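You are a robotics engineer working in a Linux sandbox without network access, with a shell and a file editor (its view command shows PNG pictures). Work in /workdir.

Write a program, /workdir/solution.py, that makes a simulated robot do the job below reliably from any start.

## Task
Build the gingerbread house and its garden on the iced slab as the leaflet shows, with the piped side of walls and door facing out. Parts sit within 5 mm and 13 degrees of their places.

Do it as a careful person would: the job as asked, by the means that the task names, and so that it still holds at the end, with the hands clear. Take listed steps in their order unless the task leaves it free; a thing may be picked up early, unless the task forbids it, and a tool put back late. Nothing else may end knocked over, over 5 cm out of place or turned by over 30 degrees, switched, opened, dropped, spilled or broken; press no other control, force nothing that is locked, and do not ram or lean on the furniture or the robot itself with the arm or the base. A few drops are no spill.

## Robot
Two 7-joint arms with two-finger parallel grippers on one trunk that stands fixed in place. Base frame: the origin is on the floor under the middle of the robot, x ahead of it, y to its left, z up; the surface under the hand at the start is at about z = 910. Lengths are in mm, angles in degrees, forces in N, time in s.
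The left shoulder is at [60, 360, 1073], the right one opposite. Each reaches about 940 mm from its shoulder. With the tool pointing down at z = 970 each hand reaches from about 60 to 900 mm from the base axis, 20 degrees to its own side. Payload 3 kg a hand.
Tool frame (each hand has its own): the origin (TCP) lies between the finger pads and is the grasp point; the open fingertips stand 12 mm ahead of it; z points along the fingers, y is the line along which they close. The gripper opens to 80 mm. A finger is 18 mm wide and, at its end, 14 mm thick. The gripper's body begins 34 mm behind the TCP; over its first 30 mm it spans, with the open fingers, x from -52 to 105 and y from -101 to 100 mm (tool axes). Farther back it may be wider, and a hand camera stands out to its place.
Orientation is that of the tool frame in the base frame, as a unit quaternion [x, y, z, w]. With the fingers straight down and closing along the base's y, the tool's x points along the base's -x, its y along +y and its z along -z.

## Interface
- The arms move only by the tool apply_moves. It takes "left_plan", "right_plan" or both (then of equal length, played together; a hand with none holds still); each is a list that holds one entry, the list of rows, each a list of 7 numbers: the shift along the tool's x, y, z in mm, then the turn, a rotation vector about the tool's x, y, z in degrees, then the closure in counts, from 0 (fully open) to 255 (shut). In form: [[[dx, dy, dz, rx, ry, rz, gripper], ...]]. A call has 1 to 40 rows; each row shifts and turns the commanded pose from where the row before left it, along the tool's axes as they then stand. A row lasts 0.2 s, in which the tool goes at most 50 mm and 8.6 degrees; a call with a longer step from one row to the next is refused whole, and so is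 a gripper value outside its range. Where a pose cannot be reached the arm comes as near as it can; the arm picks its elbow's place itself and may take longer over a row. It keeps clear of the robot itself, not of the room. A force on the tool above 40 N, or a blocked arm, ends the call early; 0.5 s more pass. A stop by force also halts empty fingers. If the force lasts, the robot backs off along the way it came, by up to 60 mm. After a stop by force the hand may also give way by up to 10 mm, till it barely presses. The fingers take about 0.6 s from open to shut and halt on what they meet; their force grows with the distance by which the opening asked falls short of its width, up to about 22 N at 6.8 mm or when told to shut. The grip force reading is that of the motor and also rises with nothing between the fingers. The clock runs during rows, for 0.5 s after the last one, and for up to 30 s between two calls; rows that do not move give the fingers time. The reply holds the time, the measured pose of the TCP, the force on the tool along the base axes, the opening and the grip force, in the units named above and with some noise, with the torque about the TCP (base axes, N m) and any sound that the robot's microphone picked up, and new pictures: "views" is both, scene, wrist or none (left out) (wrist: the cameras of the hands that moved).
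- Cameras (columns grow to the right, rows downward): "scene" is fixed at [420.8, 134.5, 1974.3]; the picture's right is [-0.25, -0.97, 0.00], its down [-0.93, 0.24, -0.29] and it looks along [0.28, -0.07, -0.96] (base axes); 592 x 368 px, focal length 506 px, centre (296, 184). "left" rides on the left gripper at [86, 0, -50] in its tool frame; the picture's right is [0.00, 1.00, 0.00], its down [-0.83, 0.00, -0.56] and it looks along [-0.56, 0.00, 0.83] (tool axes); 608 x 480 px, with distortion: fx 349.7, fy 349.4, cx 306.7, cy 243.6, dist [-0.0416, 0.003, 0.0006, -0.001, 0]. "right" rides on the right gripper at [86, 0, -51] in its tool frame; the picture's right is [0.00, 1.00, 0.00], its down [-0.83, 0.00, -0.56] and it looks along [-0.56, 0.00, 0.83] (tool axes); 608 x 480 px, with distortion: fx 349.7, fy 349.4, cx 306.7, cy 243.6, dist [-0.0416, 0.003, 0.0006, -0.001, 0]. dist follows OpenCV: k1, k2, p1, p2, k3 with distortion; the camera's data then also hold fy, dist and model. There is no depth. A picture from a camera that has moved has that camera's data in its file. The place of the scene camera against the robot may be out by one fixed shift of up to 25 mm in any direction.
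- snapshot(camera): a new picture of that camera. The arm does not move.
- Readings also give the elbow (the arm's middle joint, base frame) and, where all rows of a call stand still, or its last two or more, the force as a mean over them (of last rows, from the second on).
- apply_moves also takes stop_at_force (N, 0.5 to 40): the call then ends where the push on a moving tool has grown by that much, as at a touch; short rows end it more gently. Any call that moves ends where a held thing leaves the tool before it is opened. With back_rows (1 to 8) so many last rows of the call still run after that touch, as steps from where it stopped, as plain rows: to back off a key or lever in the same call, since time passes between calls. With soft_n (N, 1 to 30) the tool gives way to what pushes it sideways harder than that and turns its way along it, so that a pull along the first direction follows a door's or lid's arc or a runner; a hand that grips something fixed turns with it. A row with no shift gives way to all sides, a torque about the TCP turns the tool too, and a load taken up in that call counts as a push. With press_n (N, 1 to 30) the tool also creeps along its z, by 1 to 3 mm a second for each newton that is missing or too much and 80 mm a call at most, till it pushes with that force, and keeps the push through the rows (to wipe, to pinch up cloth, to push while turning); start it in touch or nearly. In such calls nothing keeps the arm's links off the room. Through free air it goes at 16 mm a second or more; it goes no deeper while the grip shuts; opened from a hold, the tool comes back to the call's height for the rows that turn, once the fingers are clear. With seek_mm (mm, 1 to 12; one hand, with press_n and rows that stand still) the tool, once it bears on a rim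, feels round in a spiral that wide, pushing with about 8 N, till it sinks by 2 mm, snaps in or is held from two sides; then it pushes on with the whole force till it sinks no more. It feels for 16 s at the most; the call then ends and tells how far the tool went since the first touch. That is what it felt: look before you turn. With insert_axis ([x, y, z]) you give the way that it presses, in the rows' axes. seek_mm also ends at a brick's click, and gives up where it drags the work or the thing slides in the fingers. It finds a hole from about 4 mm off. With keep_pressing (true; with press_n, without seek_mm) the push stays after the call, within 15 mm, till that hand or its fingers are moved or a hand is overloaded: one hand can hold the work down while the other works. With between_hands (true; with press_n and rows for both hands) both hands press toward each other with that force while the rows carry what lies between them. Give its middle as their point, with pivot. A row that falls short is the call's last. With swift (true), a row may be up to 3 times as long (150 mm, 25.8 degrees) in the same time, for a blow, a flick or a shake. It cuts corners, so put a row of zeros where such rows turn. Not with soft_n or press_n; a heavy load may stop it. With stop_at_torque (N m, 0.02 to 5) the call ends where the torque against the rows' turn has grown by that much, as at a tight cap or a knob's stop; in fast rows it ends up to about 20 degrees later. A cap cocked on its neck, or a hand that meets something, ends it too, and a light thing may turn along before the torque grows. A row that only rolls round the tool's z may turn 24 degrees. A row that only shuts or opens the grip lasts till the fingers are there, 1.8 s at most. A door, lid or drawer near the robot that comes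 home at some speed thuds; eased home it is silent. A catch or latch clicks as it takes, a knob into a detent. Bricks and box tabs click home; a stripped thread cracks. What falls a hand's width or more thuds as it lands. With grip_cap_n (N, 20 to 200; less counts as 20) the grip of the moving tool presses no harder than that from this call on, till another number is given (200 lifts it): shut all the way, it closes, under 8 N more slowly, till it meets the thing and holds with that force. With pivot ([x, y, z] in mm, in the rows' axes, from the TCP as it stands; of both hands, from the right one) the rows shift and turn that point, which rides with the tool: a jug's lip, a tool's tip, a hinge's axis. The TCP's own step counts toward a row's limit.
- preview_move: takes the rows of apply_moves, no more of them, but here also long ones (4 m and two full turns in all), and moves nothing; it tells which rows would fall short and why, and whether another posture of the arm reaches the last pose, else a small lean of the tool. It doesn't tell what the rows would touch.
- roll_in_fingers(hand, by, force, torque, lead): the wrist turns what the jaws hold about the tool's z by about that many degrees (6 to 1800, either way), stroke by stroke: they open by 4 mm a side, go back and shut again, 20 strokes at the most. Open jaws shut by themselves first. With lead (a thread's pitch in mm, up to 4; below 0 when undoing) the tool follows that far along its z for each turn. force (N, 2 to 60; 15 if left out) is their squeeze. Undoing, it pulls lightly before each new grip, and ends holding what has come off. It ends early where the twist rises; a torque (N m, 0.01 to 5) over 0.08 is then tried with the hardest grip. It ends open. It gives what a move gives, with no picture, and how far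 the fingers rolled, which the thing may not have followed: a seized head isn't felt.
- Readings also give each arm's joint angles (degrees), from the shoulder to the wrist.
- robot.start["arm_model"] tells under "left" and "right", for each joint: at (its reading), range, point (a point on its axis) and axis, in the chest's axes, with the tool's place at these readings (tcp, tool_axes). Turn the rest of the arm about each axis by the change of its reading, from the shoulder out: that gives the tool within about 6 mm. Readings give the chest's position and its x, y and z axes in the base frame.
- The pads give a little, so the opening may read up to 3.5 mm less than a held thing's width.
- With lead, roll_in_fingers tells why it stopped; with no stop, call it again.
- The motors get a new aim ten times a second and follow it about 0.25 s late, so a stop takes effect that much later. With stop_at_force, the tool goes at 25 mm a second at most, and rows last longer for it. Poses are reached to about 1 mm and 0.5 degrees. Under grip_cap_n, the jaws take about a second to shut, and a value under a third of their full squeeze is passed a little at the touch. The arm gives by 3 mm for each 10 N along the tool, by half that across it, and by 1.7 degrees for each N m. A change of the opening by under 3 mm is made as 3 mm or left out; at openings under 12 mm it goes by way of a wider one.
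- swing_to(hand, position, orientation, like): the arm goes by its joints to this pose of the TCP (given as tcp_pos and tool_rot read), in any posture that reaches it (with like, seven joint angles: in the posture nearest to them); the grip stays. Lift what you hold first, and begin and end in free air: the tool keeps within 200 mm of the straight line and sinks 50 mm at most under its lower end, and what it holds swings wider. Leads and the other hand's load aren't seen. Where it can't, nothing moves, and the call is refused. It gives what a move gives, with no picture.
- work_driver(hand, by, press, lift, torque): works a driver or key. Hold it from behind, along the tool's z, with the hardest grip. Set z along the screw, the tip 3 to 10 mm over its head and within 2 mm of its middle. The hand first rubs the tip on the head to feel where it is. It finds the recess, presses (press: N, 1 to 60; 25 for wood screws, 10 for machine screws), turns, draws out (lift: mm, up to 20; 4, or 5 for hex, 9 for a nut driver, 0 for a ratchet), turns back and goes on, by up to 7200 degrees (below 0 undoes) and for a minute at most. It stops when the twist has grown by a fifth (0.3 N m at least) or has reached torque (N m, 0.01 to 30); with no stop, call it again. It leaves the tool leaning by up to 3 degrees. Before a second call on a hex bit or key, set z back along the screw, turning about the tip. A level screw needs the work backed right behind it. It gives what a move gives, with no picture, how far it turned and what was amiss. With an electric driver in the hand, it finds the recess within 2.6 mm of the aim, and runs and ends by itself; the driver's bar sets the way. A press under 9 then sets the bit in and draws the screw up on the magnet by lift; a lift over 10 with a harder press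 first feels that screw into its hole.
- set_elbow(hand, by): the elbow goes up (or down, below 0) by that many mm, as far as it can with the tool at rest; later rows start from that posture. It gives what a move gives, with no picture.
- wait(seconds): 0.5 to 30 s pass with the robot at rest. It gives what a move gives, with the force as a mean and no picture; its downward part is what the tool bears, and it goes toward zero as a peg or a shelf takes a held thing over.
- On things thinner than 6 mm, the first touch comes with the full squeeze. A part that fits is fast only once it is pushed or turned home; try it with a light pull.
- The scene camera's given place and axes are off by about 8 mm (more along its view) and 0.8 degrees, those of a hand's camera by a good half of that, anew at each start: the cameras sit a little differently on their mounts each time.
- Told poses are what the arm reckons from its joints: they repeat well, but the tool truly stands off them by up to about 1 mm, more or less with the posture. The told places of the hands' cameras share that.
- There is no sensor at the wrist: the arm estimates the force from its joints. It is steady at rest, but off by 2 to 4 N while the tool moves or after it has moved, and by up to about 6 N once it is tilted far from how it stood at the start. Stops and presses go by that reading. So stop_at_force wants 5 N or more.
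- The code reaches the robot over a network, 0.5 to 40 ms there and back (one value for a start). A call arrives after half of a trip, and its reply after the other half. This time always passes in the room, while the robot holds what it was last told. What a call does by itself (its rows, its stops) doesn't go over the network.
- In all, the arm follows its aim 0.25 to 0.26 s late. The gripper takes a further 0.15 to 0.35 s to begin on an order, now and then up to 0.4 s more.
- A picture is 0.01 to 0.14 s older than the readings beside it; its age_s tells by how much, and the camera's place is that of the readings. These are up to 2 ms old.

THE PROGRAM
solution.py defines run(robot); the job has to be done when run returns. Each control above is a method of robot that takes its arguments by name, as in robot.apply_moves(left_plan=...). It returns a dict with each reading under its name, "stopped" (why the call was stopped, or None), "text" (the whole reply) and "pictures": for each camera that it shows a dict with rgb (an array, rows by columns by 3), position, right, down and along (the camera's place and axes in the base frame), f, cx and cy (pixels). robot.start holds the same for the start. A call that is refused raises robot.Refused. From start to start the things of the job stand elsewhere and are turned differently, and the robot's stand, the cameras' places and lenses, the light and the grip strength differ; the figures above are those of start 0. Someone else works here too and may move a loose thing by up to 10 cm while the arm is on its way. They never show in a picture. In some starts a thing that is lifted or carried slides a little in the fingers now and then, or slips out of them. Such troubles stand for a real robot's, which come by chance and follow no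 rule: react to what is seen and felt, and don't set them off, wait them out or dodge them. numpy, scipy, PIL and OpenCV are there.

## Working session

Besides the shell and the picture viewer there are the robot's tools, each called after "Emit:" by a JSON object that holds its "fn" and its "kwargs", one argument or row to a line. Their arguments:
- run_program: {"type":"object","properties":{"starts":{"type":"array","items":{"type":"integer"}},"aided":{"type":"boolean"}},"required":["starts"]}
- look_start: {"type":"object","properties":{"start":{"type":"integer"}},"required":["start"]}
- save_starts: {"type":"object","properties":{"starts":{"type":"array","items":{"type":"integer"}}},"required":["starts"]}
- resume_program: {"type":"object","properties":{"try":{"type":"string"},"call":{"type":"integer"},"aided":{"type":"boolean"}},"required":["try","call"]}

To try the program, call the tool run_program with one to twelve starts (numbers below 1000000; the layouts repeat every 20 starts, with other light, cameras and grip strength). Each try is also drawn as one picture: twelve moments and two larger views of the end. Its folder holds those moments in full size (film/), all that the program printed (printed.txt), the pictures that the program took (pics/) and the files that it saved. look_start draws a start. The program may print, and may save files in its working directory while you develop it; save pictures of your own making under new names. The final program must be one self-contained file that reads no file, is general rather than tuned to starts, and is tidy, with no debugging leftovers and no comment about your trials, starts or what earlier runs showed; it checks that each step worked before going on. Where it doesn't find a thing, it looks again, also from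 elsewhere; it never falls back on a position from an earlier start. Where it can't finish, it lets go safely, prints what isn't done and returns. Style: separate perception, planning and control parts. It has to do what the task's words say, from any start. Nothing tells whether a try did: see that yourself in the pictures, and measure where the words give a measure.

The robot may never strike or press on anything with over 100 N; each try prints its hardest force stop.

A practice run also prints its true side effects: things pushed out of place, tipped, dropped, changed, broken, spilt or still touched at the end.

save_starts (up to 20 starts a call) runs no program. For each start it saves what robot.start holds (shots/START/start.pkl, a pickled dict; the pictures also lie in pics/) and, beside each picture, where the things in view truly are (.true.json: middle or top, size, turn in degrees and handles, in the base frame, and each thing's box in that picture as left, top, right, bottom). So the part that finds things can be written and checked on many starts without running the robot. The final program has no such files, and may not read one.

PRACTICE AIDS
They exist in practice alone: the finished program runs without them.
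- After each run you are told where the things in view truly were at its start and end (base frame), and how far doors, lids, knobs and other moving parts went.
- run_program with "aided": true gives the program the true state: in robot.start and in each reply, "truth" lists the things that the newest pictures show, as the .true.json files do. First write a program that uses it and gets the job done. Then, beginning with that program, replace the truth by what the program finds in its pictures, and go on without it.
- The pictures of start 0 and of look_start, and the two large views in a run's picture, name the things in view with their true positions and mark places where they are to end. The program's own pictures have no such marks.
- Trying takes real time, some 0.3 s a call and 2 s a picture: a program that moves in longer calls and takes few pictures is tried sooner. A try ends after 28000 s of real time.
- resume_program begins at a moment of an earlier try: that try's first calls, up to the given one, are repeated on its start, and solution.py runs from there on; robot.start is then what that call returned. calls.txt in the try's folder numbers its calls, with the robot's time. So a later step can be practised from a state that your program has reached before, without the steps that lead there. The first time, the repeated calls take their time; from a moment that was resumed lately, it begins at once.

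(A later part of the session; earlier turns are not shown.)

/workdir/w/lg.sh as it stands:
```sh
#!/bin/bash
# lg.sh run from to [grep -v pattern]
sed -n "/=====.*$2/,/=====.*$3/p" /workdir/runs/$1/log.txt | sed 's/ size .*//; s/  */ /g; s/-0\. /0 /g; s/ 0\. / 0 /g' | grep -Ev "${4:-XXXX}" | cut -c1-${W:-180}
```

View /workdir/runs/017_start107/film.png

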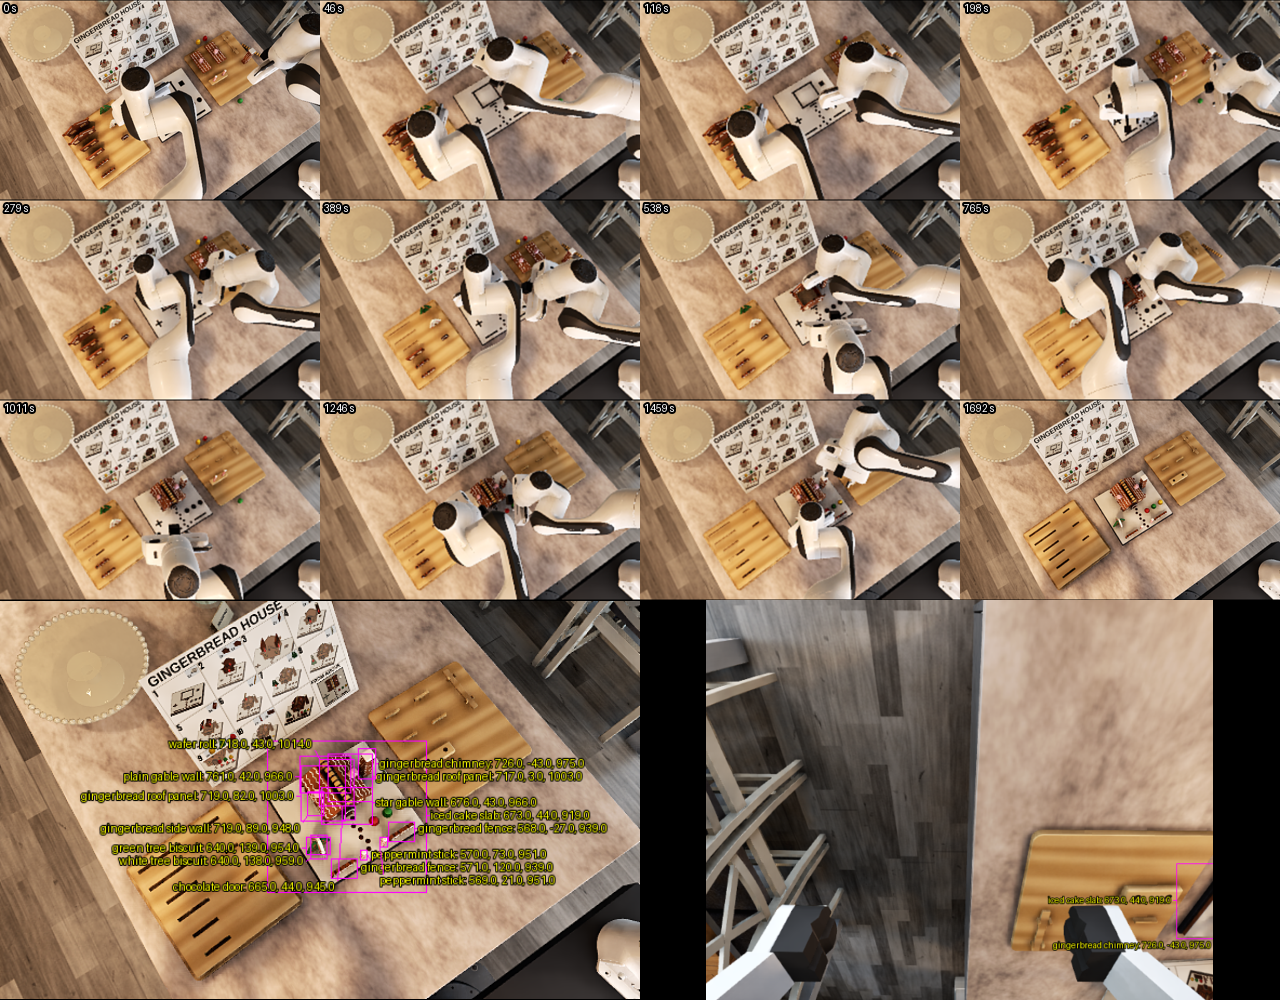

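```bash
cd /workdir && W=230 w/lg.sh 017_start107 "ready the red" "ready the green"; grep -E "^(5[0-9]|4[0-9]) " runs/017_start107/moves.txt | cut -c1-220; echo; W=230 w/lg.sh 017_start111 "ready the red" "ready the green" | head -60
```

```text
[31 49s] ===== ready the red gumdrop
[37 50s] recognise [18, 19, 20] red gumdrop 0.00 1/64 0/80 0/49 1/52 1/50 0/69 1/37 0/47 0/0 0/37 [632.26 -34.69 920.56] x [-1. 0 -0.] z [0 0 1.] 
[37 54s] recognise [18, 19, 20] red gumdrop 0.00 0/0 0/26 1/35 0/31 0/26 2/43 0/49 0/54 0/26 0/37 [632.26 -34.69 920.56] x [-1. 0 -0.] z [0 0 1.] 
[49 56s] recognise [24, 25, 26] red gumdrop 0.00 0/11 0/24 0/1 0/70 0/73 0/50 0/45 0/37 0/0 [633.82 -71.1 918.9 ] x [-0.17 -0.1 -0.98] z [ 0.85 0.49 -0.19] 
[49 60s] recognise [24, 25, 26] red gumdrop 0.00 0/1 0/57 0/58 0/65 0/65 0/74 0/63 0/63 0/61 0/0 [633.82 -71.1 918.9 ] x [-0.17 -0.1 -0.98] z [ 0.85 0.49 -0.19] 
[56 62s] recognise [27, 28, 29] red gumdrop 0.00 0/56 0/64 0/55 0/19 2/14 0/72 0/58 0/72 0/4 0/12 [584.56 96.82 919.68] x [ 0 0. -1.] z [0 -1. -0.] 
[56 65s] recognise [27, 28, 29] red gumdrop 0.25 0/4 0/52 0/40 0/38 0/80 3/6 0/91 0/91 0/107 0/32 [582.39 93.86 918.94] x [0.84 0.21 0.5 ] z [-0.45 -0.24 0.86] 
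[59 66s] TEXT ['right hand out of reach, approached as far as the arm can: row 7 (row 7: the arm would meet the other arm; short by 11.0 mm and 8.0 degrees)']
[59 66s] PRINT Setback (ready the red gumdrop): the right arm did not arrive (out of reach).
[59 66s] ===== ready the red gumdrop
[71 68s] recognise [34, 35, 36] red gumdrop 0.94 60/142 58/140 50/148 136/144 113/129 64/143 66/133 70/136 113/131 [ 869.63 -277.9 921.59] x [ 1. -0.03 -0.02] z [ 0.02 -0.02 1. ] 
[71 68s] ===== ready the green gumdrop
40 right 12 [ 0.48  0.21 -0.51 -0.2  -0.32  0.49] [ 614.   -43.5 1158.5] [ 0.3 -1.9 -0.5] 80.0 0.0 [ 23  32  11  57  -5 109   3] 
42 right 12 [ 0.18  0.02  0.22 -0.26  0.2  -0.02] [ 606.1 -123.6 1223.5] [ 0.8 -1.9  0.2] 80.0 0.1 [ 14  12  14  80 -10  95 -48] 
44 right 17 [-1.17  0.35 -0.22  0.05 -0.39 -0.07] [ 587.6  -58.2 1066.3] [ 0.4 -1.8 -0.4] 80.0 0.0 [ 20  10  11 106  -3  63  47] 
46 right 15 [-0.05 -0.11  0.65 -0.2  -0.04 -0.1 ] [ 623.1  -90.1 1026.5] [ 0.9 -0.9 -1.3] 80.0 0.0 [ 11  16  16 106  -4  59 -32] 
48 right 10 [ 0.16 -0.24 -0.02  0.12 -0.22 -0.27] [ 680.2  -44.6 1038.8] [-0.1  1.9 -0.5] 80.0 0.1 [21 42 10 60 -7 94  0] 
50 left 19 [-0.67  0.57 -0.14 -0.02 -0.18 -0.1 ] [ 572.8  157.8 1033.3] [ 0.4 -0.9 -0.1] 80.0 0.0 [ 22   2  -1 122   1  55 -39] 
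52 right 20 [ 2.1   2.1  -1.7   0.23  0.34 -0.  ] [ 387.9 -497.9 1171.7] [ 0.6 -1.7 -1.3] 80.0 0.2 [ -8 -38 -11 138  -7  79 -16] 
53 left 15 [-0.04  0.1  -0.35  0.01  0.08  0.05] [ 561.7  133.4 1033.5] [-0.5  0.2 -1.8] 80.0 0.0 [ 24   2   0 122  -1  55  40] 
55 left 13 [ 0.48 -0.22 -0.13 -0.13 -0.18 -0.24] [ 612.   122.  1030.3] [ 0.8  0.1 -0.5] 80.0 0.1 [ 24  31   1  78  -3 100  -5] 
57 right 16 [-2.25  0.08 -1.79 -0.04 -0.32  0.33] [ 506.2 -125.5 1152.6] [-0.1 -0.7 -1.3] 80.0 0.2 [  5  -6  20 112   8  81  38] 
59 right 12 [19.66 14.6  12.68 -3.8  -8.24 16.12] [ 552.1 -127.7 1155.9] [ 0.4 -0.1  0.1] 80.0 0.0 [  7  12  21  89  -2 100  14] out of reach

[60 55s] ===== ready the red gumdrop
[67 57s] recognise [22, 23, 24] red gumdrop 0.00 1/69 2/85 0/40 2/64 0/70 3/75 0/39 0/40 0/0 0/39 [620.5 27.5 921. ] x [-1. 0 -0.] z [0 0 1.] belief-truth [105.5 278.5 1. ]
[67 60s] recognise [22, 23, 24] red gumdrop 0.00 0/0 1/26 2/67 0/57 0/61 0/58 0/67 3/33 2/48 0/39 [620.5 27.5 921. ] x [-1. 0 -0.] z [0 0 1.] belief-truth [105.5 278.5 1. ]
[79 63s] recognise [28, 29, 30] red gumdrop 0.00 2/105 2/112 1/84 0/70 3/49 1/49 0/34 0/48 0/0 0/34 [620. 27. 921.] x [-1. 0 -0.] z [0 0 1.] belief-truth [105. 278. 1.]
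[79 66s] recognise [28, 29, 30] red gumdrop 0.00 0/0 0/61 2/59 2/57 3/71 2/64 1/59 2/51 3/42 0/34 [620. 27. 921.] x [-1. 0 -0.] z [0 0 1.] belief-truth [105. 278. 1.]
[85 68s] recognise [31, 32, 33] red gumdrop 0.00 0/11 0/26 0/1 1/73 1/69 0/73 0/28 0/44 0/0 [621.82 99.6 918.9 ] x [-0.17 0.1 -0.98] z [ 0.85 -0.49 -0.19] belief-truth [106.82 350.6 -1.1 ]
[85 71s] recognise [31, 32, 33] red gumdrop 0.00 0/1 1/56 0/66 0/65 0/62 0/70 0/75 0/71 0/77 0/0 [621.82 99.6 918.9 ] x [-0.17 0.1 -0.98] z [ 0.85 -0.49 -0.19] belief-truth [106.82 350.6 -1.1 ]
[97 74s] recognise [37, 38, 39] red gumdrop 0.00 0/65 0/84 0/43 0/65 0/73 0/49 0/40 0/28 0/55 [620.5 97. 927. ] x [1. 0 0.] z [0. 0 1.] belief-truth [105.5 348. 7. ]
[97 77s] recognise [37, 38, 39] red gumdrop 0.00 0/28 1/52 0/58 0/70 1/61 1/59 0/54 1/55 0/65 0/55 [620.5 97. 927. ] x [1. 0 0.] z [0. 0 1.] belief-truth [105.5 348. 7. ]
[103 79s] recognise [40, 41, 42] red gumdrop 0.06 0/118 0/116 0/83 0/62 1/106 0/82 2/32 1/60 0/28 [615.52 32.14 925.47] x [-1. 0.01 0 ] z [ 0 0 -1.] belief-truth [100.52 283.14 5.47]
[103 82s] recognise [40, 41, 42] red gumdrop 0.12 2/48 3/25 2/54 0/74 0/60 1/59 5/45 0/61 0/75 0/34 [617.54 94.18 925.05] x [-0.53 -0.05 -0.85] z [ 0.78 -0.41 -0.47] belief-truth [102.54 345.18 5.05]
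[116 85s] recognise [46, 47, 48] red gumdrop 0.90 121/139 123/137 105/141 119/137 66/135 125/141 73/131 76/146 59/141 [ 514.58 -251.59 920.7 ] x [-0.09 -0.01 -1. ] z [-0.98 0.16 0.08] belief-truth [-0.42 -0.59 0.7 ]
[116 87s] plan red gumdrop NONE
[116 88s] plan red gumdrop NONE
[116 88s] plan red gumdrop NONE
[116 88s] PRINT Setback (ready the red gumdrop): no hand can take it as it lies.
[116 88s] ===== ready the red gumdrop
[122 90s] recognise [49, 50, 51] red gumdrop 0.91 128/139 124/135 131/144 124/139 63/135 125/139 69/128 79/154 60/135 [ 514.99 -251.7 920.32] x [-0.02 -0.03 -1. ] z [-0.99 0.17 0.01] belief-truth [-0.01 -0.7 0.32]
[122 91s] plan red gumdrop NONE
[122 92s] plan red gumdrop NONE
[122 93s] plan red gumdrop NONE
[122 93s] PRINT Setback (ready the red gumdrop): no hand can take it as it lies.
[122 93s] ===== ready the red gumdrop
[128 95s] recognise [52, 53, 54] red gumdrop 0.90 120/139 124/138 101/137 119/138 71/135 119/139 71/129 78/153 67/135 [ 514.93 -251.6 920.47] x [-0.09 -0.02 -1. ] z [-0.98 0.17 0.09] belief-truth [-0.07 -0.6 0.47]
[128 96s] plan red gumdrop NONE
[128 97s] plan red gumdrop NONE
[128 98s] plan red gumdrop NONE
[128 98s] PRINT Setback (ready the red gumdrop): no hand can take it as it lies.
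[128 98s] ===== ready the red gumdrop
[134 99s] recognise [55, 56, 57] red gumdrop 0.88 121/140 113/132 116/139 121/138 76/143 122/140 70/128 76/142 67/136 [ 515.16 -251.54 920.02] x [-0.06 0.02 -1. ] z [-0.98 0.17 0.07] belief-truth [ 0.16 -0.54 0.02]
[134 101s] plan red gumdrop NONE
[134 102s] plan red gumdrop NONE
[134 103s] plan red gumdrop NONE
[134 103s] PRINT Setback (ready the red gumdrop): no hand can take it as it lies.
[134 103s] PRINT FAILED ready the red gumdrop
[134 103s] ===== ready the green gumdrop
```

```bash
cd /workdir && cat w/lib.py w/ds.py w/v.py w/ov.py; ls runs/017_start107/film
```

```text
import glob,pickle,json,time,sys
src=''.join(open(f).read() for f in sorted(glob.glob('/workdir/src/[a-y]_*.py')))
import types
S=types.ModuleType('S');sys.modules['S']=S;exec(compile(src,'S','exec'),S.__dict__)
globals().update({k:v for k,v in S.__dict__.items() if not k.startswith('__')})
np.set_printoptions(precision=2,suppress=True,linewidth=170)
def load(pat): return [pickle.load(open(f,'rb')) for f in sorted(glob.glob(pat))]
def mkshot(p,cam,gap=80):
    s=Shot(p,cam);s.hands=[Thing('hand',hand_shape(round(p.get('gap',gap))),pose=s.told@inverse(CAMERA_IN_TOOL))];return s
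def draw(shot,unknowns,scale=2,crop=None,rot=True):
    im=cv2.resize(np.uint8(shot.rgb[:,:,::-1]),None,fx=scale,fy=scale,interpolation=cv2.INTER_CUBIC)
    for u in unknowns:
        for m in u.matches:
            if m.shot is not shot: continue
            for p,r in zip(shot.project(apply(u.thing.pose,m.local)),m.residuals()):
                cv2.circle(im,tuple(np.int32((p+.5)*scale-.5+.5)),1,(0,255,0) if abs(r)<.6 else (255,255,0) if abs(r)<1.2 else (255,0,255),-1)
    if crop is not None:
        c=np.int32(shot.project(crop[0])*scale);h=crop[1];im=cv2.copyMakeBorder(im,h,h,h,h,0);c=np.clip(c,0,[im.shape[1]-2*h,im.shape[0]-2*h]);im=im[c[1]:c[1]+2*h,c[0]:c[0]+2*h]
    return cv2.rotate(im,cv2.ROTATE_180) if rot else im
def tile(ims,cols,out):
    ims=list(ims)
    while len(ims)%cols: ims.append(np.zeros_like(ims[0]))
    cv2.imwrite(out,np.vstack([np.hstack(ims[i:i+cols]) for i in range(0,len(ims),cols)]))
"loads the shots that dbg.py saved in a run folder"
from lib import *
def world_of(d):
    w=World();names={t.name:t for t in [w.slab,w.rack,w.board,w.backdrop,*w.parts]}
    for n,(p,c) in d['world'].items(): names[n].local=p
    for n,(p,c) in d['world'].items():
        if c in names: names[n].put_on(names[c])
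    return w
class Run:
        s.d={int(f[-7:-4]):f for f in glob.glob(f'/workdir/runs/{path}/s[0-9]*.pkl')}
        s.cams={'left':Camera(),'right':Camera()}
        s.last=s.raw(max(s.d))
        for c,(m,g) in zip(s.cams.values(),s.last['mounts']): c.mount.value=m;c.gains=g
    def raw(s,n): return pickle.load(open(s.d[n],'rb'))
    def world(s,n=None): return world_of(s.last if n is None else s.raw(n))
    def shot(s,n):
        d=s.raw(n);p=dict(d['picture']);p['rgb']=cv2.imdecode(d['jpg'],1)
        sh=Shot(p,s.cams[d['side']],[Thing('hand',hand_shape(round(g)),pose=q) for g,q in d['hands']]);sh.n=n
        return sh
def crop(shot,point,h=60,scale=3,things=(),img=None):
    im=np.uint8(shot.rgb[:,:,::-1]) if img is None else np.uint8(np.dstack([img]*3)*255)
    im=cv2.resize(im,None,fx=scale,fy=scale,interpolation=cv2.INTER_CUBIC)
    for t in things:
        for c in t.colours:
            l,_=outline(t,c,[],shot.pose[:3,3])
            for p in shot.project(apply(t.pose,l)): cv2.circle(im,tuple(np.int32((p+.5)*scale)),1,(255,0,255),-1)
    c=np.int32(shot.project(np.array(point,float))*scale);H=h*scale
    im=cv2.copyMakeBorder(im,H,H,H,H,0);c=np.clip(c,0,[im.shape[1]-2*H,im.shape[0]-2*H])
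    return cv2.rotate(im[c[1]:c[1]+2*H,c[0]:c[0]+2*H],cv2.ROTATE_180)
def recal(st):
    r=Run(f'008_start{st}');m,P=pickle.load(open('recal.pkl','rb'))[st]
    for k,c in r.cams.items(): c.mount.value=m[k]
    w=r.world();w.slab.pose=P
    return r,w
def plan_view(shot,frame,xr,yr,z,s=3,shape=None):
    a=np.arange(yr[1],yr[0],-1/s);b=np.arange(xr[1],xr[0],-1/s);A,B=np.meshgrid(a,b)
    uv=shot.project(apply(frame,np.dstack([B,A,A*0+z]))).astype('f4')
    im=np.uint8(np.clip(cv2.remap(shot.rgb,uv[...,0],uv[...,1],cv2.INTER_CUBIC),0,255))[:,:,::-1].copy()
    for v in range(int(yr[0])//20*20+20,int(yr[1]),20): x=int((yr[1]-v)*s);cv2.putText(im,str(v),(x-10,im.shape[0]-12),0,.35,(255,0,0));cv2.line(im,(x,im.shape[0]-8),(x,im.shape[0]),(255,0,0))
    for v in range(int(xr[0])//20*20+20,int(xr[1]),20): y=int((xr[1]-v)*s);cv2.putText(im,str(v),(9,y+3),0,.35,(255,0,0));cv2.line(im,(0,y),(8,y),(255,0,0))
    if shape:
        for c,p in shape.pieces:
            cv2.polylines(im,[cv2.convexHull(np.int32(np.c_[(yr[1]-p[:,1])*s,(xr[1]-p[:,0])*s]))],True,(0,255,0),1)
    return im
def refit_tray(w,tray,shots):
    parts=w.load(tray);pieces=[(c,apply(p.local,k)) for p in parts for c,k in p.shape.pieces]
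    t=Thing('t',Shape(tray.shape.pieces+pieces),('brown','green'),tray.pose);u=Unknown(t,[10,10,.5,0,0,4]);fit([u],shots,[],(8,4,3,2));tray.pose=t.pose
    t.colours=('wood','brown','green');u2=Unknown(t,[.01]*6);fit([u2],shots,[],(4,2));return u,u2
"v.py RUN part n1 n2 ... [-h half] : crops round a part in saved shots"
from ds import *
a=sys.argv[1:];h=70
if '-h' in a: i=a.index('-h');h=int(a[i+1]);del a[i:i+2]
r=Run(a[0]);ims=[]
for n in a[2:]:
    n,_,m=n.partition(':');w=r.world(int(m or n));p=[t for t in [*w.parts,w.slab,w.rack,w.board] if t.name==a[1]][0]
    ims.append(cv2.resize(crop(r.shot(int(n)),p.middle,h,3,[p]),(400,400),interpolation=cv2.INTER_AREA))
tile(ims,min(len(ims),4),'/workdir/pics/v.png')
"ov.py RUN 'part|shots|world' ... : refit and draw the matches"
from ds import *
r=Run(sys.argv[1]);ims=[]
for a in sys.argv[2:]:
    name,ns,wn=a.split('|');ns=map(int,ns.split(','))
    w=r.world(int(wn));p=[t for t in w.parts if t.name==name][0];shots=[r.shot(n) for n in ns]
    u=Unknown(p,[2,2,2,2,2,2]);fit([u],shots,w.scene(),(8,4,2))
    print(name,u.offset.value,[(m.colour,m.shot.n,m.matched,m.expected) for m in u.matches])
    for s in shots: ims.append(cv2.resize(draw(s,[u],4,(p.middle,int(4*350*(p.shape.radius+6)/np.linalg.norm(s.pose[:3,3]-p.middle)))),(400,400),interpolation=cv2.INTER_AREA))
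tile(ims,4,'/workdir/pics/v.png')
00_0s.png
01_46s.png
02_116s.png
03_198s.png
04_279s.png
05_389s.png
06_538s.png
07_765s.png
08_1011s.png
09_1246s.png
10_1459s.png
11_1692s.png
```

```bash
cd /workdir && W=200 w/lg.sh 017_start107 "set in the door" "set in the wafer" "opening|fit \[" | head -70; W=200 w/lg.sh 017_start107 "set in the left fence" "left stick" "opening|fit \[" | head -12;  grep recognise runs/017_start1*/log.txt | awk '{print $0}' | sed 's/ x \[.*//; s/runs.017_start//; s/log.txt//' | cut -c1-100 | grep -v gumdrop | head -70
```

```text
[335 98s] ===== set in the door
[339 99s] recognise [111, 112] door 0.71 105/147 56/129 45/98 60/82 [665.75 291.76 946.8 ] x [1. 0.07 0.01] z [-0.01 0 1. ] belief-truth [ 0.75 -0.24 -0.2 ]
[341 101s] recognise [111, 112, 113] door 0.70 141/202 49/143 57/263 138/206 137/208 85/123 24/132 15/125 18/139 21/293 91/187 65/160 81/118 [665.5 291.62 946.8 ] x [1. 0.07 0.01] z [-0.01 0 1. ] beli
[341 111s] recognise [111, 112, 113] door 0.68 138/203 138/208 82/120 139/203 136/208 80/118 72/119 80/117 58/139 88/188 68/162 81/118 [665.48 291.62 946.85] x [1. 0.06 0.01] z [-0.01 0 1. ] belief-tr
[341 113s] plan door | left g3.0 c0.4 gap50 at[-7.5 0 27. ] z[ 0.27 0.02 -0.96] | left g3.0 c1.4 gap50 at[-7.5 0 27. ] z[ 0.26 -0.01 -0.97]
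[348 113s] feel left short 0.7 [ 1.3 -0.2 0.1]
[359 122s] measured [-45.94 0.75 42.88 -0.24 -1.45 0.07] in hand [-3.28 -0.19 2.05 -0.08 1.63 0.2 ] belief-truth [-2.6 0.06 -3.13]
[366 130s] measured [-44.5 -0.44 24.99 0.3 0.1 -0.38] in hand [-3.28 -0.11 2.21 -0.13 1.69 0.13] belief-truth [-2.59 -0.51 -3.01]
[371 130s] feel left short 1.1 [ 0.6 -0.8 -0.3]
[378 130s] measured [ 0.43 -0.38 10.51 -0.19 -0.13 -0.05] in hand [-3.28 0 2.21 0 1.69 0 ] belief-truth [-2.77 -0.03 -2.49]
[384 130s] TEXT ["stopped in row 5 (left hand): the force on the tool changed by as much as was asked; the commanded pose now lies on the row's line, as far along as the tool got"]
[384 130s] feel left short 4.8 [-1.9 0.7 0.1]
[386 131s] measured [-0.32 0.25 3.82 0.28 -0.24 -0.13] in hand [-3.28 0 2.21 0 1.69 0 ] belief-truth [-2.56 -0.59 -3.19]
[387 131s] PRINT Setback (lowering the door): it stopped 4 mm and 0 degrees from its place.
[395 140s] measured [-43.02 0.04 48.58 -0.46 3.52 0.24] in hand [ 0.64 0.25 -0.56 -0.43 -1.62 -0.09] belief-truth [ 0.46 -0.59 0.53]
[402 148s] measured [-44.76 -0.57 24.73 -0.2 -0.01 0.07] in hand [ 0.51 0.41 -0.61 -0.46 -1.66 -0.14] belief-truth [ 0.21 -0.27 0.73]
[408 148s] feel left short 1.6 [ 0.9 -0.5 -0.3]
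[415 148s] measured [ 0.74 0.88 11.08 0.18 -0.06 -0.6 ] in hand [ 0.66 0.14 -0.61 -0.1 -1.51 0.08] belief-truth [ 0.65 -0.99 0.08]
[421 148s] feel left short 1.5 [-0.1 -0.7 2.1]
[423 149s] measured [ 0.02 -0.18 0.47 0.05 0.07 0.08] in hand [ 0.66 0 -0.61 0 -1.51 0 ] belief-truth [ 0.05 -0.06 0.47]
[432 149s] IN PLACE door True [0.25 0.42] [0.09 0.18 0.16] belief-truth [0.07 0.3 0.16]
[432 149s] ===== set in the right roof panel
[436 150s] recognise [135, 136] right roof panel 0.89 619/696 50/249 [ 775.61 -264.71 943.55] x [1. 0 0.] z [0 0 1.] belief-truth [ 0.61 0.29 -0.45]
[436 151s] plan right roof panel | right g1.6 c0.1 gap36 at[0 -1.81 23.76] z[ 0 -0.26 -0.97] | right g1.6 c0.1 gap36 at[0 -1.81 23.76] z[ 0.01 0.38 -0.92]
[442 152s] feel right short 0.7 [ 0.4 -0.3 0.2]
[453 154s] measured [ 0.66 -20.94 27.03 -0.41 -1.19 0.71] in hand [-1.79 -0.86 -0.82 -0.62 -0.92 -0.87] belief-truth [0.89 1.86 0.25]
[457 168s] measured [-0.43 -8. 11.71 0.11 0.3 0.06] in hand [-1.24 -0.84 -1.02 -0.22 -0.55 -0.84] belief-truth [0.55 1.16 1.28]
[464 182s] measured [ 0.15 -8.4 10.9 0.22 0.49 -0.19] in hand [-0.8 -1.1 -1.33 -0.1 -0.44 -0.55] belief-truth [1.02 0.9 0.9 ]
[470 182s] feel right short 1.9 [-2.4 1.2 3. ]
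[472 196s] measured [-0.67 -1.15 -0.19 -0.95 0.69 -0.14] in hand [-0.75 -0.54 -1.17 0.5 -1.28 -0.22] belief-truth [0.91 1.45 0.54]
[481 197s] IN PLACE right roof panel True [0.98 0.85] [-0.5 -0.84 0.03] belief-truth [ 0.06 -0.24 0.14]
[481 197s] ===== set in the left roof panel
[485 198s] recognise [149, 150] left roof panel 0.89 627/702 68/264 [ 775.46 -179.6 943.82] x [ 1. 0 0.] z [0 0 1.] belief-truth [ 0.46 0.4 -0.18]
[485 199s] plan left roof panel | right g3.1 c1.5 gap36 at[-5.85 0 24.49] z[ 0.62 0 -0.79] | right g3.1 c0.9 gap36 at[-5.85 0 24.49] z[ 0.61 -0.49 -0.62]
[491 199s] feel right short 0.6 [-0.2 -1.8 -0.5]
[502 216s] measured [ 1.45 -22.76 27.02 -2. 1.12 -0.24] in hand [-0.41 -0.65 0.74 -1.8 -0.61 -1.67] belief-truth [-0.37 -0.41 -0.85]
[509 231s] measured [-0.3 -8.12 10.6 0.13 0.14 -0.22] in hand [-0.59 -0.68 0.82 -1.62 -0.55 -1.21] belief-truth [-0.34 -0.13 -1.52]
[515 231s] feel right short 1.0 [ 0.6 -0.8 -0.6]
[517 247s] measured [ 0.14 -0.04 -0.23 0.01 0.07 0.18] in hand [-0.57 -0.87 0.86 -1.67 -0.72 -1.29] belief-truth [ 0.03 -0.27 -1.05]
[526 248s] IN PLACE left roof panel True [0.27 1.27] [-0.22 0.05 0.14] belief-truth [0.1 0.79 0.25]
[526 248s] ===== set in the wafer roll
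[852 299s] ===== set in the left fence
[856 299s] recognise [251, 252] left fence 0.95 228/240 85/178 [625.45 424.52 941.59] x [ 1. 0.07 -0.01] z [0.01 0 1. ] belief-truth [-0.55 -0.48 0.59]
[856 300s] plan left fence | left g1.0 c0.0 gap78 at[ 0 0. 24.] z[-0.01 0 -1. ] | left g1.0 c0.0 gap78 at[ 0 0. 24.] z[0 0 -1.]
[861 300s] feel left short 0.1 [ 1.2 -0.5 -0.2]
[872 312s] measured [-1.06 0.5 28.57 0.39 0.83 -0.29] in hand [-0.73 0.27 1.64 -0.16 1.06 0.11] belief-truth [ 0.18 -0.3 -0.43]
[879 324s] measured [-0.36 -0.34 10.87 0.09 -0.67 -0.02] in hand [-0.46 0.44 1.34 -0.31 0.48 -0.14] belief-truth [ 0.56 -0.07 -0.13]
[886 335s] measured [ 1.56 -0.53 11.08 -0.23 -5.29 -0.51] in hand [-0.36 0.36 1.22 -0.11 -4.95 0.36] belief-truth [ 0.74 -0.09 0 ]
[891 346s] measured [-2.19 0.27 10.69 0.12 5.46 0.73] in hand [-0.69 0.45 1.56 -0.17 0.41 -0.13] belief-truth [ 0.58 0.46 -0.39]
[898 358s] measured [-0.44 0.3 11.53 0.26 0.11 -0.03] in hand [-0.38 0.37 1.27 -0.6 0.57 -0.37] belief-truth [ 0.6 0.58 -0.47]
[900 358s] feel left short 1.3 [ 3.4 -1.2 1.8]
[902 369s] measured [ 0.04 -0.14 -0.01 -0.42 -0.55 -0.02] in hand [-0.72 0.31 1.53 -0.03 0.49 0.07] belief-truth [ 1. 0.14 -0.01]
[911 370s] IN PLACE left fence True [0.38 0.32] [ 0.05 -0.33 0.18] belief-truth [-0.08 0.07 0.18]
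107/:[31 49s]   recognise [15, 16, 17] wafer roll 0.90 443/503 457/508 395/499 395/522 370/470 356/5
107/:[100 76s]   recognise [45, 46] plain gable 0.94 239/296 35/379 35/326 217/232 33/327 39/381 239
107/:[143 80s]   recognise [57, 58] star gable 0.93 273/295 33/367 28/310 212/231 [761.33 433.38 968
107/:[185 85s]   recognise [69, 70] left side wall 0.95 199/210 156/186 133/142 133/142 [716.69 430.
107/:[239 90s]   recognise [83, 84] right side wall 0.99 207/210 162/195 138/143 138/143 [671.56 427
107/:[289 94s]   recognise [97, 98] chimney 0.83 293/352 251/374 [ 667.35 -354.84  977.75]
107/:[339 99s]   recognise [111, 112] door 0.71 105/147 56/129 45/98 60/82 [665.75 291.76 946.8 ]
107/:[341 101s]   recognise [111, 112, 113] door 0.70 141/202 49/143 57/263 138/206 137/208 85/123 2
107/:[341 111s]   recognise [111, 112, 113] door 0.68 138/203 138/208 82/120 139/203 136/208 80/118 
107/:[436 150s]   recognise [135, 136] right roof panel 0.89 619/696 50/249 [ 775.61 -264.71  943.55
107/:[485 198s]   recognise [149, 150] left roof panel 0.89 627/702 68/264 [ 775.46 -179.6   943.82]
107/:[532 250s]   recognise [161, 162, 163] wafer roll 0.91 444/495 437/489 436/494 450/494 388/511 
107/:[587 266s]   recognise [174, 175] green tree 0.76 195/256 36/215 [814.56 301.75 956.76]
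107/:[625 271s]   recognise [186, 187] white tree 0.91 231/255 44/237 [739.99 296.6  959.76]
107/:[814 294s]   recognise [239, 240] right fence 0.94 228/242 88/181 [580.63 421.39 941.59]
107/:[856 299s]   recognise [251, 252] left fence 0.95 228/240 85/178 [625.45 424.52 941.59]
107/:[915 370s]   recognise [269, 270] left stick 0.88 61/69 45/54 60/82 [ 667.2  -174.77  952.78]
107/:[957 375s]   recognise [281, 282] right stick 0.86 61/71 46/53 63/86 [ 667.33 -224.69  952.6 ]
111/:[32 51s]   recognise [15, 16, 17] wafer roll 0.89 467/523 444/492 441/492 442/492 468/525 443/4
111/:[60 55s]   recognise [19, 20, 21] wafer roll 0.86 323/374 322/373 324/375 324/375 324/375 323/3
111/:[179 112s]   recognise [68, 69] plain gable 0.96 236/291 49/365 28/311 218/227 34/312 55/361 23
111/:[220 116s]   recognise [80, 81] star gable 0.90 272/303 42/353 46/287 209/230 [753.34 526.32 96
111/:[265 121s]   recognise [92, 93] left side wall 0.97 205/211 164/193 138/143 138/143 [708.61 527
111/:[318 125s]   recognise [106, 107] right side wall 0.97 205/211 164/193 138/143 138/143 [663.77 
111/:[369 130s]   recognise [120, 121] chimney 0.82 276/338 246/374 [ 647.9  -258.3   977.24]
111/:[411 134s]   recognise [132, 133] door 0.89 125/140 80/131 50/102 66/79 [645.62 394.14 946.36]
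111/:[469 154s]   recognise [146, 147] right roof panel 0.86 605/707 86/266 [ 759.8  -174.05  944.08
111/:[522 212s]   recognise [160, 161] left roof panel 0.89 625/700 115/264 [763.94 -88.94 944.13]
111/:[551 220s]   recognise [163, 164, 165] left roof panel 0.88 955/1086 956/1086 956/1086 359/399 
111/:[572 237s]   recognise [172, 173, 174] left roof panel 0.90 1026/1137 1028/1137 1028/1138 366/3
```

```bash
cd /workdir && W=200 w/lg.sh 017_start107 "set in the door" "set in the right roof" "opening|recog" | grep -E "fit" | awk '!s[$4 $5]++' | head -20; W=200 w/lg.sh 017_start107 "set in the right roof" "set in the wafer" "opening|recog" | grep -E "fit" | awk '!s[$4 $5]++' | head -20;  W=200 w/lg.sh 017_start107 "set in the left fence" "left stick" "opening|recog" | grep -E "fit" | awk '!s[$4 $5]++' | head -20
```

```text
[343 113s] fit [111, 112, 113, 114] door 50/69+52/77+34/62+38/44 d[-0.03 -0.07 -0.11 0.24 0.19 -0.03]
[356 114s] fit [115] slab 382/386 d[ 0.32 0.26 0 0 0 -0.17]
[359 115s] fit [116, 117] door 11/41+40/47 d[-3.28 -0.19 2.05 -0.08 1.63 0.2 ] slab 369/384+317/337 d[-0.29 -0.56 0 0 0 0.08]
[359 115s] fit [116] door 19/46 d[-1.72 0 -0.59 0 4.81 0 ]
[366 123s] fit [118, 119] door 9/40+39/48 d[ 0.01 -0.1 0.16 -0.13 0.06 0.14] slab 358/374+264/283 d[-0.06 -0.11 0 0 0 -0.01]
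[366 123s] fit [118] door 20/47 d[ 3.91 0 -2.37 0 -1.73 0 ]
[378 130s] fit [120, 121] door 0/0+0/0 d[0. 0 0. 0 0. 0.] slab 297/301+93/135 d[-0.01 0.17 0 0 0 -0.01]
[386 131s] fit [122, 123] door 0/0+0/0 d[0. 0 0. 0 0. 0.] slab 257/264+96/129 d[0 0.02 0 0 0 0.02]
[392 132s] fit [124] slab 363/371 d[0.47 0.47 0 0. 0 0. ]
[395 132s] fit [125, 126] door 15/21+35/62 d[ 4.04 0.23 -2.58 -0.43 -3.31 -0.08] slab 362/371+315/336 d[-0.4 -0.4 0 0 0 0.04]
[395 132s] fit [125] door 19/21 d[ 6.36 0 -0.64 0 -4.05 0 ]
[402 140s] fit [127, 128] door 14/23+39/63 d[-0.13 0.42 -0.05 -0.46 -0.04 -0.15] slab 347/354+282/300 d[ 0.04 0 0 0 0 0.01]
[402 140s] fit [127] door 17/21 d[ 5.06 0 1.06 0 -10.64 0 ]
[415 148s] fit [129, 130] door 5/7+0/0 d[ 0.15 0.14 -0.01 -0.1 0.16 0.08] slab 356/369+97/132 d[-0.05 -0.09 0 0 0 -0.03]
[423 149s] fit [131, 132] door 0/3+0/0 d[0. 0 0. 0 0. 0.] slab 341/351+69/89 d[ 0.08 -0.1 0 0 0 -0.02]
[432 149s] fit [133, 134] door 28/34+0/0 d[ 0.07 0.16 0.16 0 -0.15 -0.36] slab 349/355+318/377 d[-0.02 0.02 0 0 0 0.04]
[438 152s] fit [135, 136, 137] right roof panel 287/346+329/350+340/359 d[-0.17 0.05 0.17 0 0.06 0.04]
[450 153s] fit [138] slab 246/250 d[-0.14 -1.07 0 0. 0 0.04]
[453 154s] fit [139, 140] right roof panel 75/112+164/205 d[-1.79 -0.86 -0.82 -0.62 -0.92 -0.87] slab 239/248+222/235 d[-0.21 1.38 0 0. 0 -0.05]
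[457 154s] fit [141, 142] right roof panel 72/103+102/144 d[ 0.55 -0.86 -0.22 -0.21 0.37 -0.85] slab 239/248+204/214 d[-0.12 0.13 0 0. 0 0.01]
[457 154s] fit [141] right roof panel 100/109 d[ 9.82 0 -0.48 0 -0.59 0 ]
[464 168s] fit [143, 144] right roof panel 69/101+106/137 d[ 0.44 -1.11 -0.31 -0.09 0.11 -0.55] slab 238/248+205/213 d[ 0.07 -0.09 0 0. 0 0 ]
[464 168s] fit [143] right roof panel 92/100 d[ 9.1 0 -0.36 0 -0.75 0 ]
[472 182s] fit [145, 146] right roof panel 36/82+96/122 d[ 0.03 -0.56 0.18 0.51 -0.83 -0.22] slab 237/249+190/198 d[ 0.11 -0.26 0 0. 0 0 ]
[472 182s] fit [145] right roof panel 63/79 d[10.63 0 0.73 0 -2.05 0 ]
[481 197s] fit [147, 148] right roof panel 80/87+223/234 d[-0.31 -0.83 0.03 0.79 -0.09 -0.3 ] slab 240/248+259/268 d[ 0.21 0.01 0 0 0 0 ]
[487 199s] fit [149, 150, 151] left roof panel 290/346+339/358+366/382 d[0.05 0.08 0.02 0.08 0.12 0.09]
[499 200s] fit [152] slab 343/343 d[ 0.26 -0.65 0 0 0 -0.06]
[502 201s] fit [153, 154] left roof panel 140/174+121/190 d[-0.41 -0.65 0.74 -1.8 -0.61 -1.67] slab 105/105+25/29 d[-0.2 0.86 0 0 0 0.5 ]
[502 201s] fit [153] left roof panel 138/168 d[-0.37 0 0.19 0 -0.28 0 ]
[509 217s] fit [155, 156] left roof panel 138/175+103/166 d[-0.18 -0.71 0.07 -1.62 0.06 -1.22] slab 97/97+25/27 d[-0.03 0.03 0 0 0 0. ]
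[509 217s] fit [155] left roof panel 136/171 d[-0.63 0 -0.33 0 0.53 0 ]
[517 232s] fit [157, 158] left roof panel 145/184+104/168 d[ 0.02 -0.9 0.04 -1.66 -0.17 -1.3 ] slab 98/98+24/27 d[-0.02 0.04 0 0 0 0.06]
[517 232s] fit [157] left roof panel 145/182 d[ 0.07 0 -0.93 0 -0.28 0 ]
[526 248s] fit [159, 160] left roof panel 259/310+303/339 d[ 0.22 -0.12 0.14 -1.19 0.33 -0.73] slab 263/267+197/202 d[ 0.16 -0.16 0 0 0 -0.42]
[858 300s] fit [251, 252, 253] left fence 115/119+113/121+135/144 d[ 0.14 0.04 -0.17 0.04 -0.02 -0.01]
[869 301s] fit [254] slab 199/203 d[-0.09 0.52 0 0 0 0 ]
[872 302s] fit [255, 256] left fence 72/92+99/146 d[-0.73 0.27 1.64 -0.16 1.06 0.11] slab 185/203+141/148 d[ 0 -0.47 0 0 0 0.02]
[872 302s] fit [255] left fence 77/97 d[-0.79 0 0.68 0 -1.58 0 ]
[879 313s] fit [257, 258] left fence 51/63+65/123 d[ 0.29 0.43 -0.29 -0.31 -0.58 -0.14] slab 152/177+107/118 d[ 0.16 -0.09 0 0 0 -0.03]
[879 313s] fit [257] left fence 53/64 d[ 0.37 0 -1.01 0 -2.17 0 ]
[886 324s] fit [259, 260] left fence 50/65+59/117 d[ 0.07 0.2 -0.13 -0.29 -0.35 -0.28] slab 153/177+107/118 d[-0.13 0.12 0 0 0 0.01]
[886 325s] fit [259] left fence 50/64 d[ 0.04 0 -0.61 0 -1.13 0 ]
[891 336s] fit [261, 262] left fence 42/57+70/123 d[-0.04 0.6 0.22 -0.16 0.32 0.16] slab 153/178+93/109 d[-0.06 -0.06 0 0 0 0.02]
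[891 336s] fit [261] left fence 50/58 d[-0.63 0 -0.73 0 4.95 0 ]
[898 347s] fit [263, 264] left fence 55/66+63/121 d[ 0.23 0.29 -0.28 -0.48 -0.14 -0.18] slab 160/178+110/119 d[ 0.12 0.13 0 0 0 -0.02]
[898 347s] fit [263] left fence 55/66 d[ 0.21 0 -0.95 0 -1.64 0 ]
[902 358s] fit [265, 266] left fence 41/54+84/127 d[-0.33 0.31 0.25 -0.03 -0.08 0.07] slab 134/148+61/70 d[ 0.14 -0.22 0 0 0 0 ]
[902 358s] fit [265] left fence 31/49 d[ 0.05 0 -0.39 0 5.56 0 ]
[911 370s] fit [267, 268] left fence 76/87+128/134 d[-0.22 -0.07 0.18 -0.26 0.07 -0.15] slab 135/149+147/156 d[-0.25 0.3 0 0 0 0.02]
```

```bash
cd /workdir/w && python ov.py 017_start107 'door|111,112|114' 'door|116,117|118' 'door|127,128|129' 'right roof panel|141,142|143' 'left fence|257,258|259' 'left roof panel|155,156|157'
```

```text
door [ 0.26  0.15 -0.06  0.02  0.03  0.45] [('brown', 111, 31, 46), ('brown', 112, 27, 41), ('piping', 111, 23, 25), ('piping', 112, 25, 36)]
door [-2.78  0.72  1.87 -0.68  0.63  2.15] [('brown', 116, 11, 50), ('brown', 117, 14, 47), ('piping', 116, 0, 0), ('piping', 117, 0, 0)]
door [ 0.06 -0.    0.09  0.   -0.01 -0.  ] [('brown', 127, 0, 0), ('brown', 128, 0, 0), ('piping', 127, 0, 2), ('piping', 128, 0, 0)]
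right roof panel [-0.8  -0.15  0.62  0.24  0.28 -0.59] [('brown', 141, 68, 99), ('brown', 142, 39, 58), ('piping', 141, 0, 0), ('piping', 142, 65, 78), ('pink', 141, 1, 4), ('pink', 142, 0, 1)]
left fence [ 1.01 -0.15 -0.28  0.39 -1.86  0.34] [('brown', 257, 27, 29), ('brown', 258, 36, 44), ('piping', 257, 28, 38), ('piping', 258, 51, 73)]
left roof panel [-1.13 -0.32 -3.49  2.45  0.77  1.15] [('brown', 155, 35, 62), ('brown', 156, 0, 27), ('piping', 155, 68, 114), ('piping', 156, 15, 144), ('pink', 155, 0, 12), ('pink', 156, 0, 23)]
```

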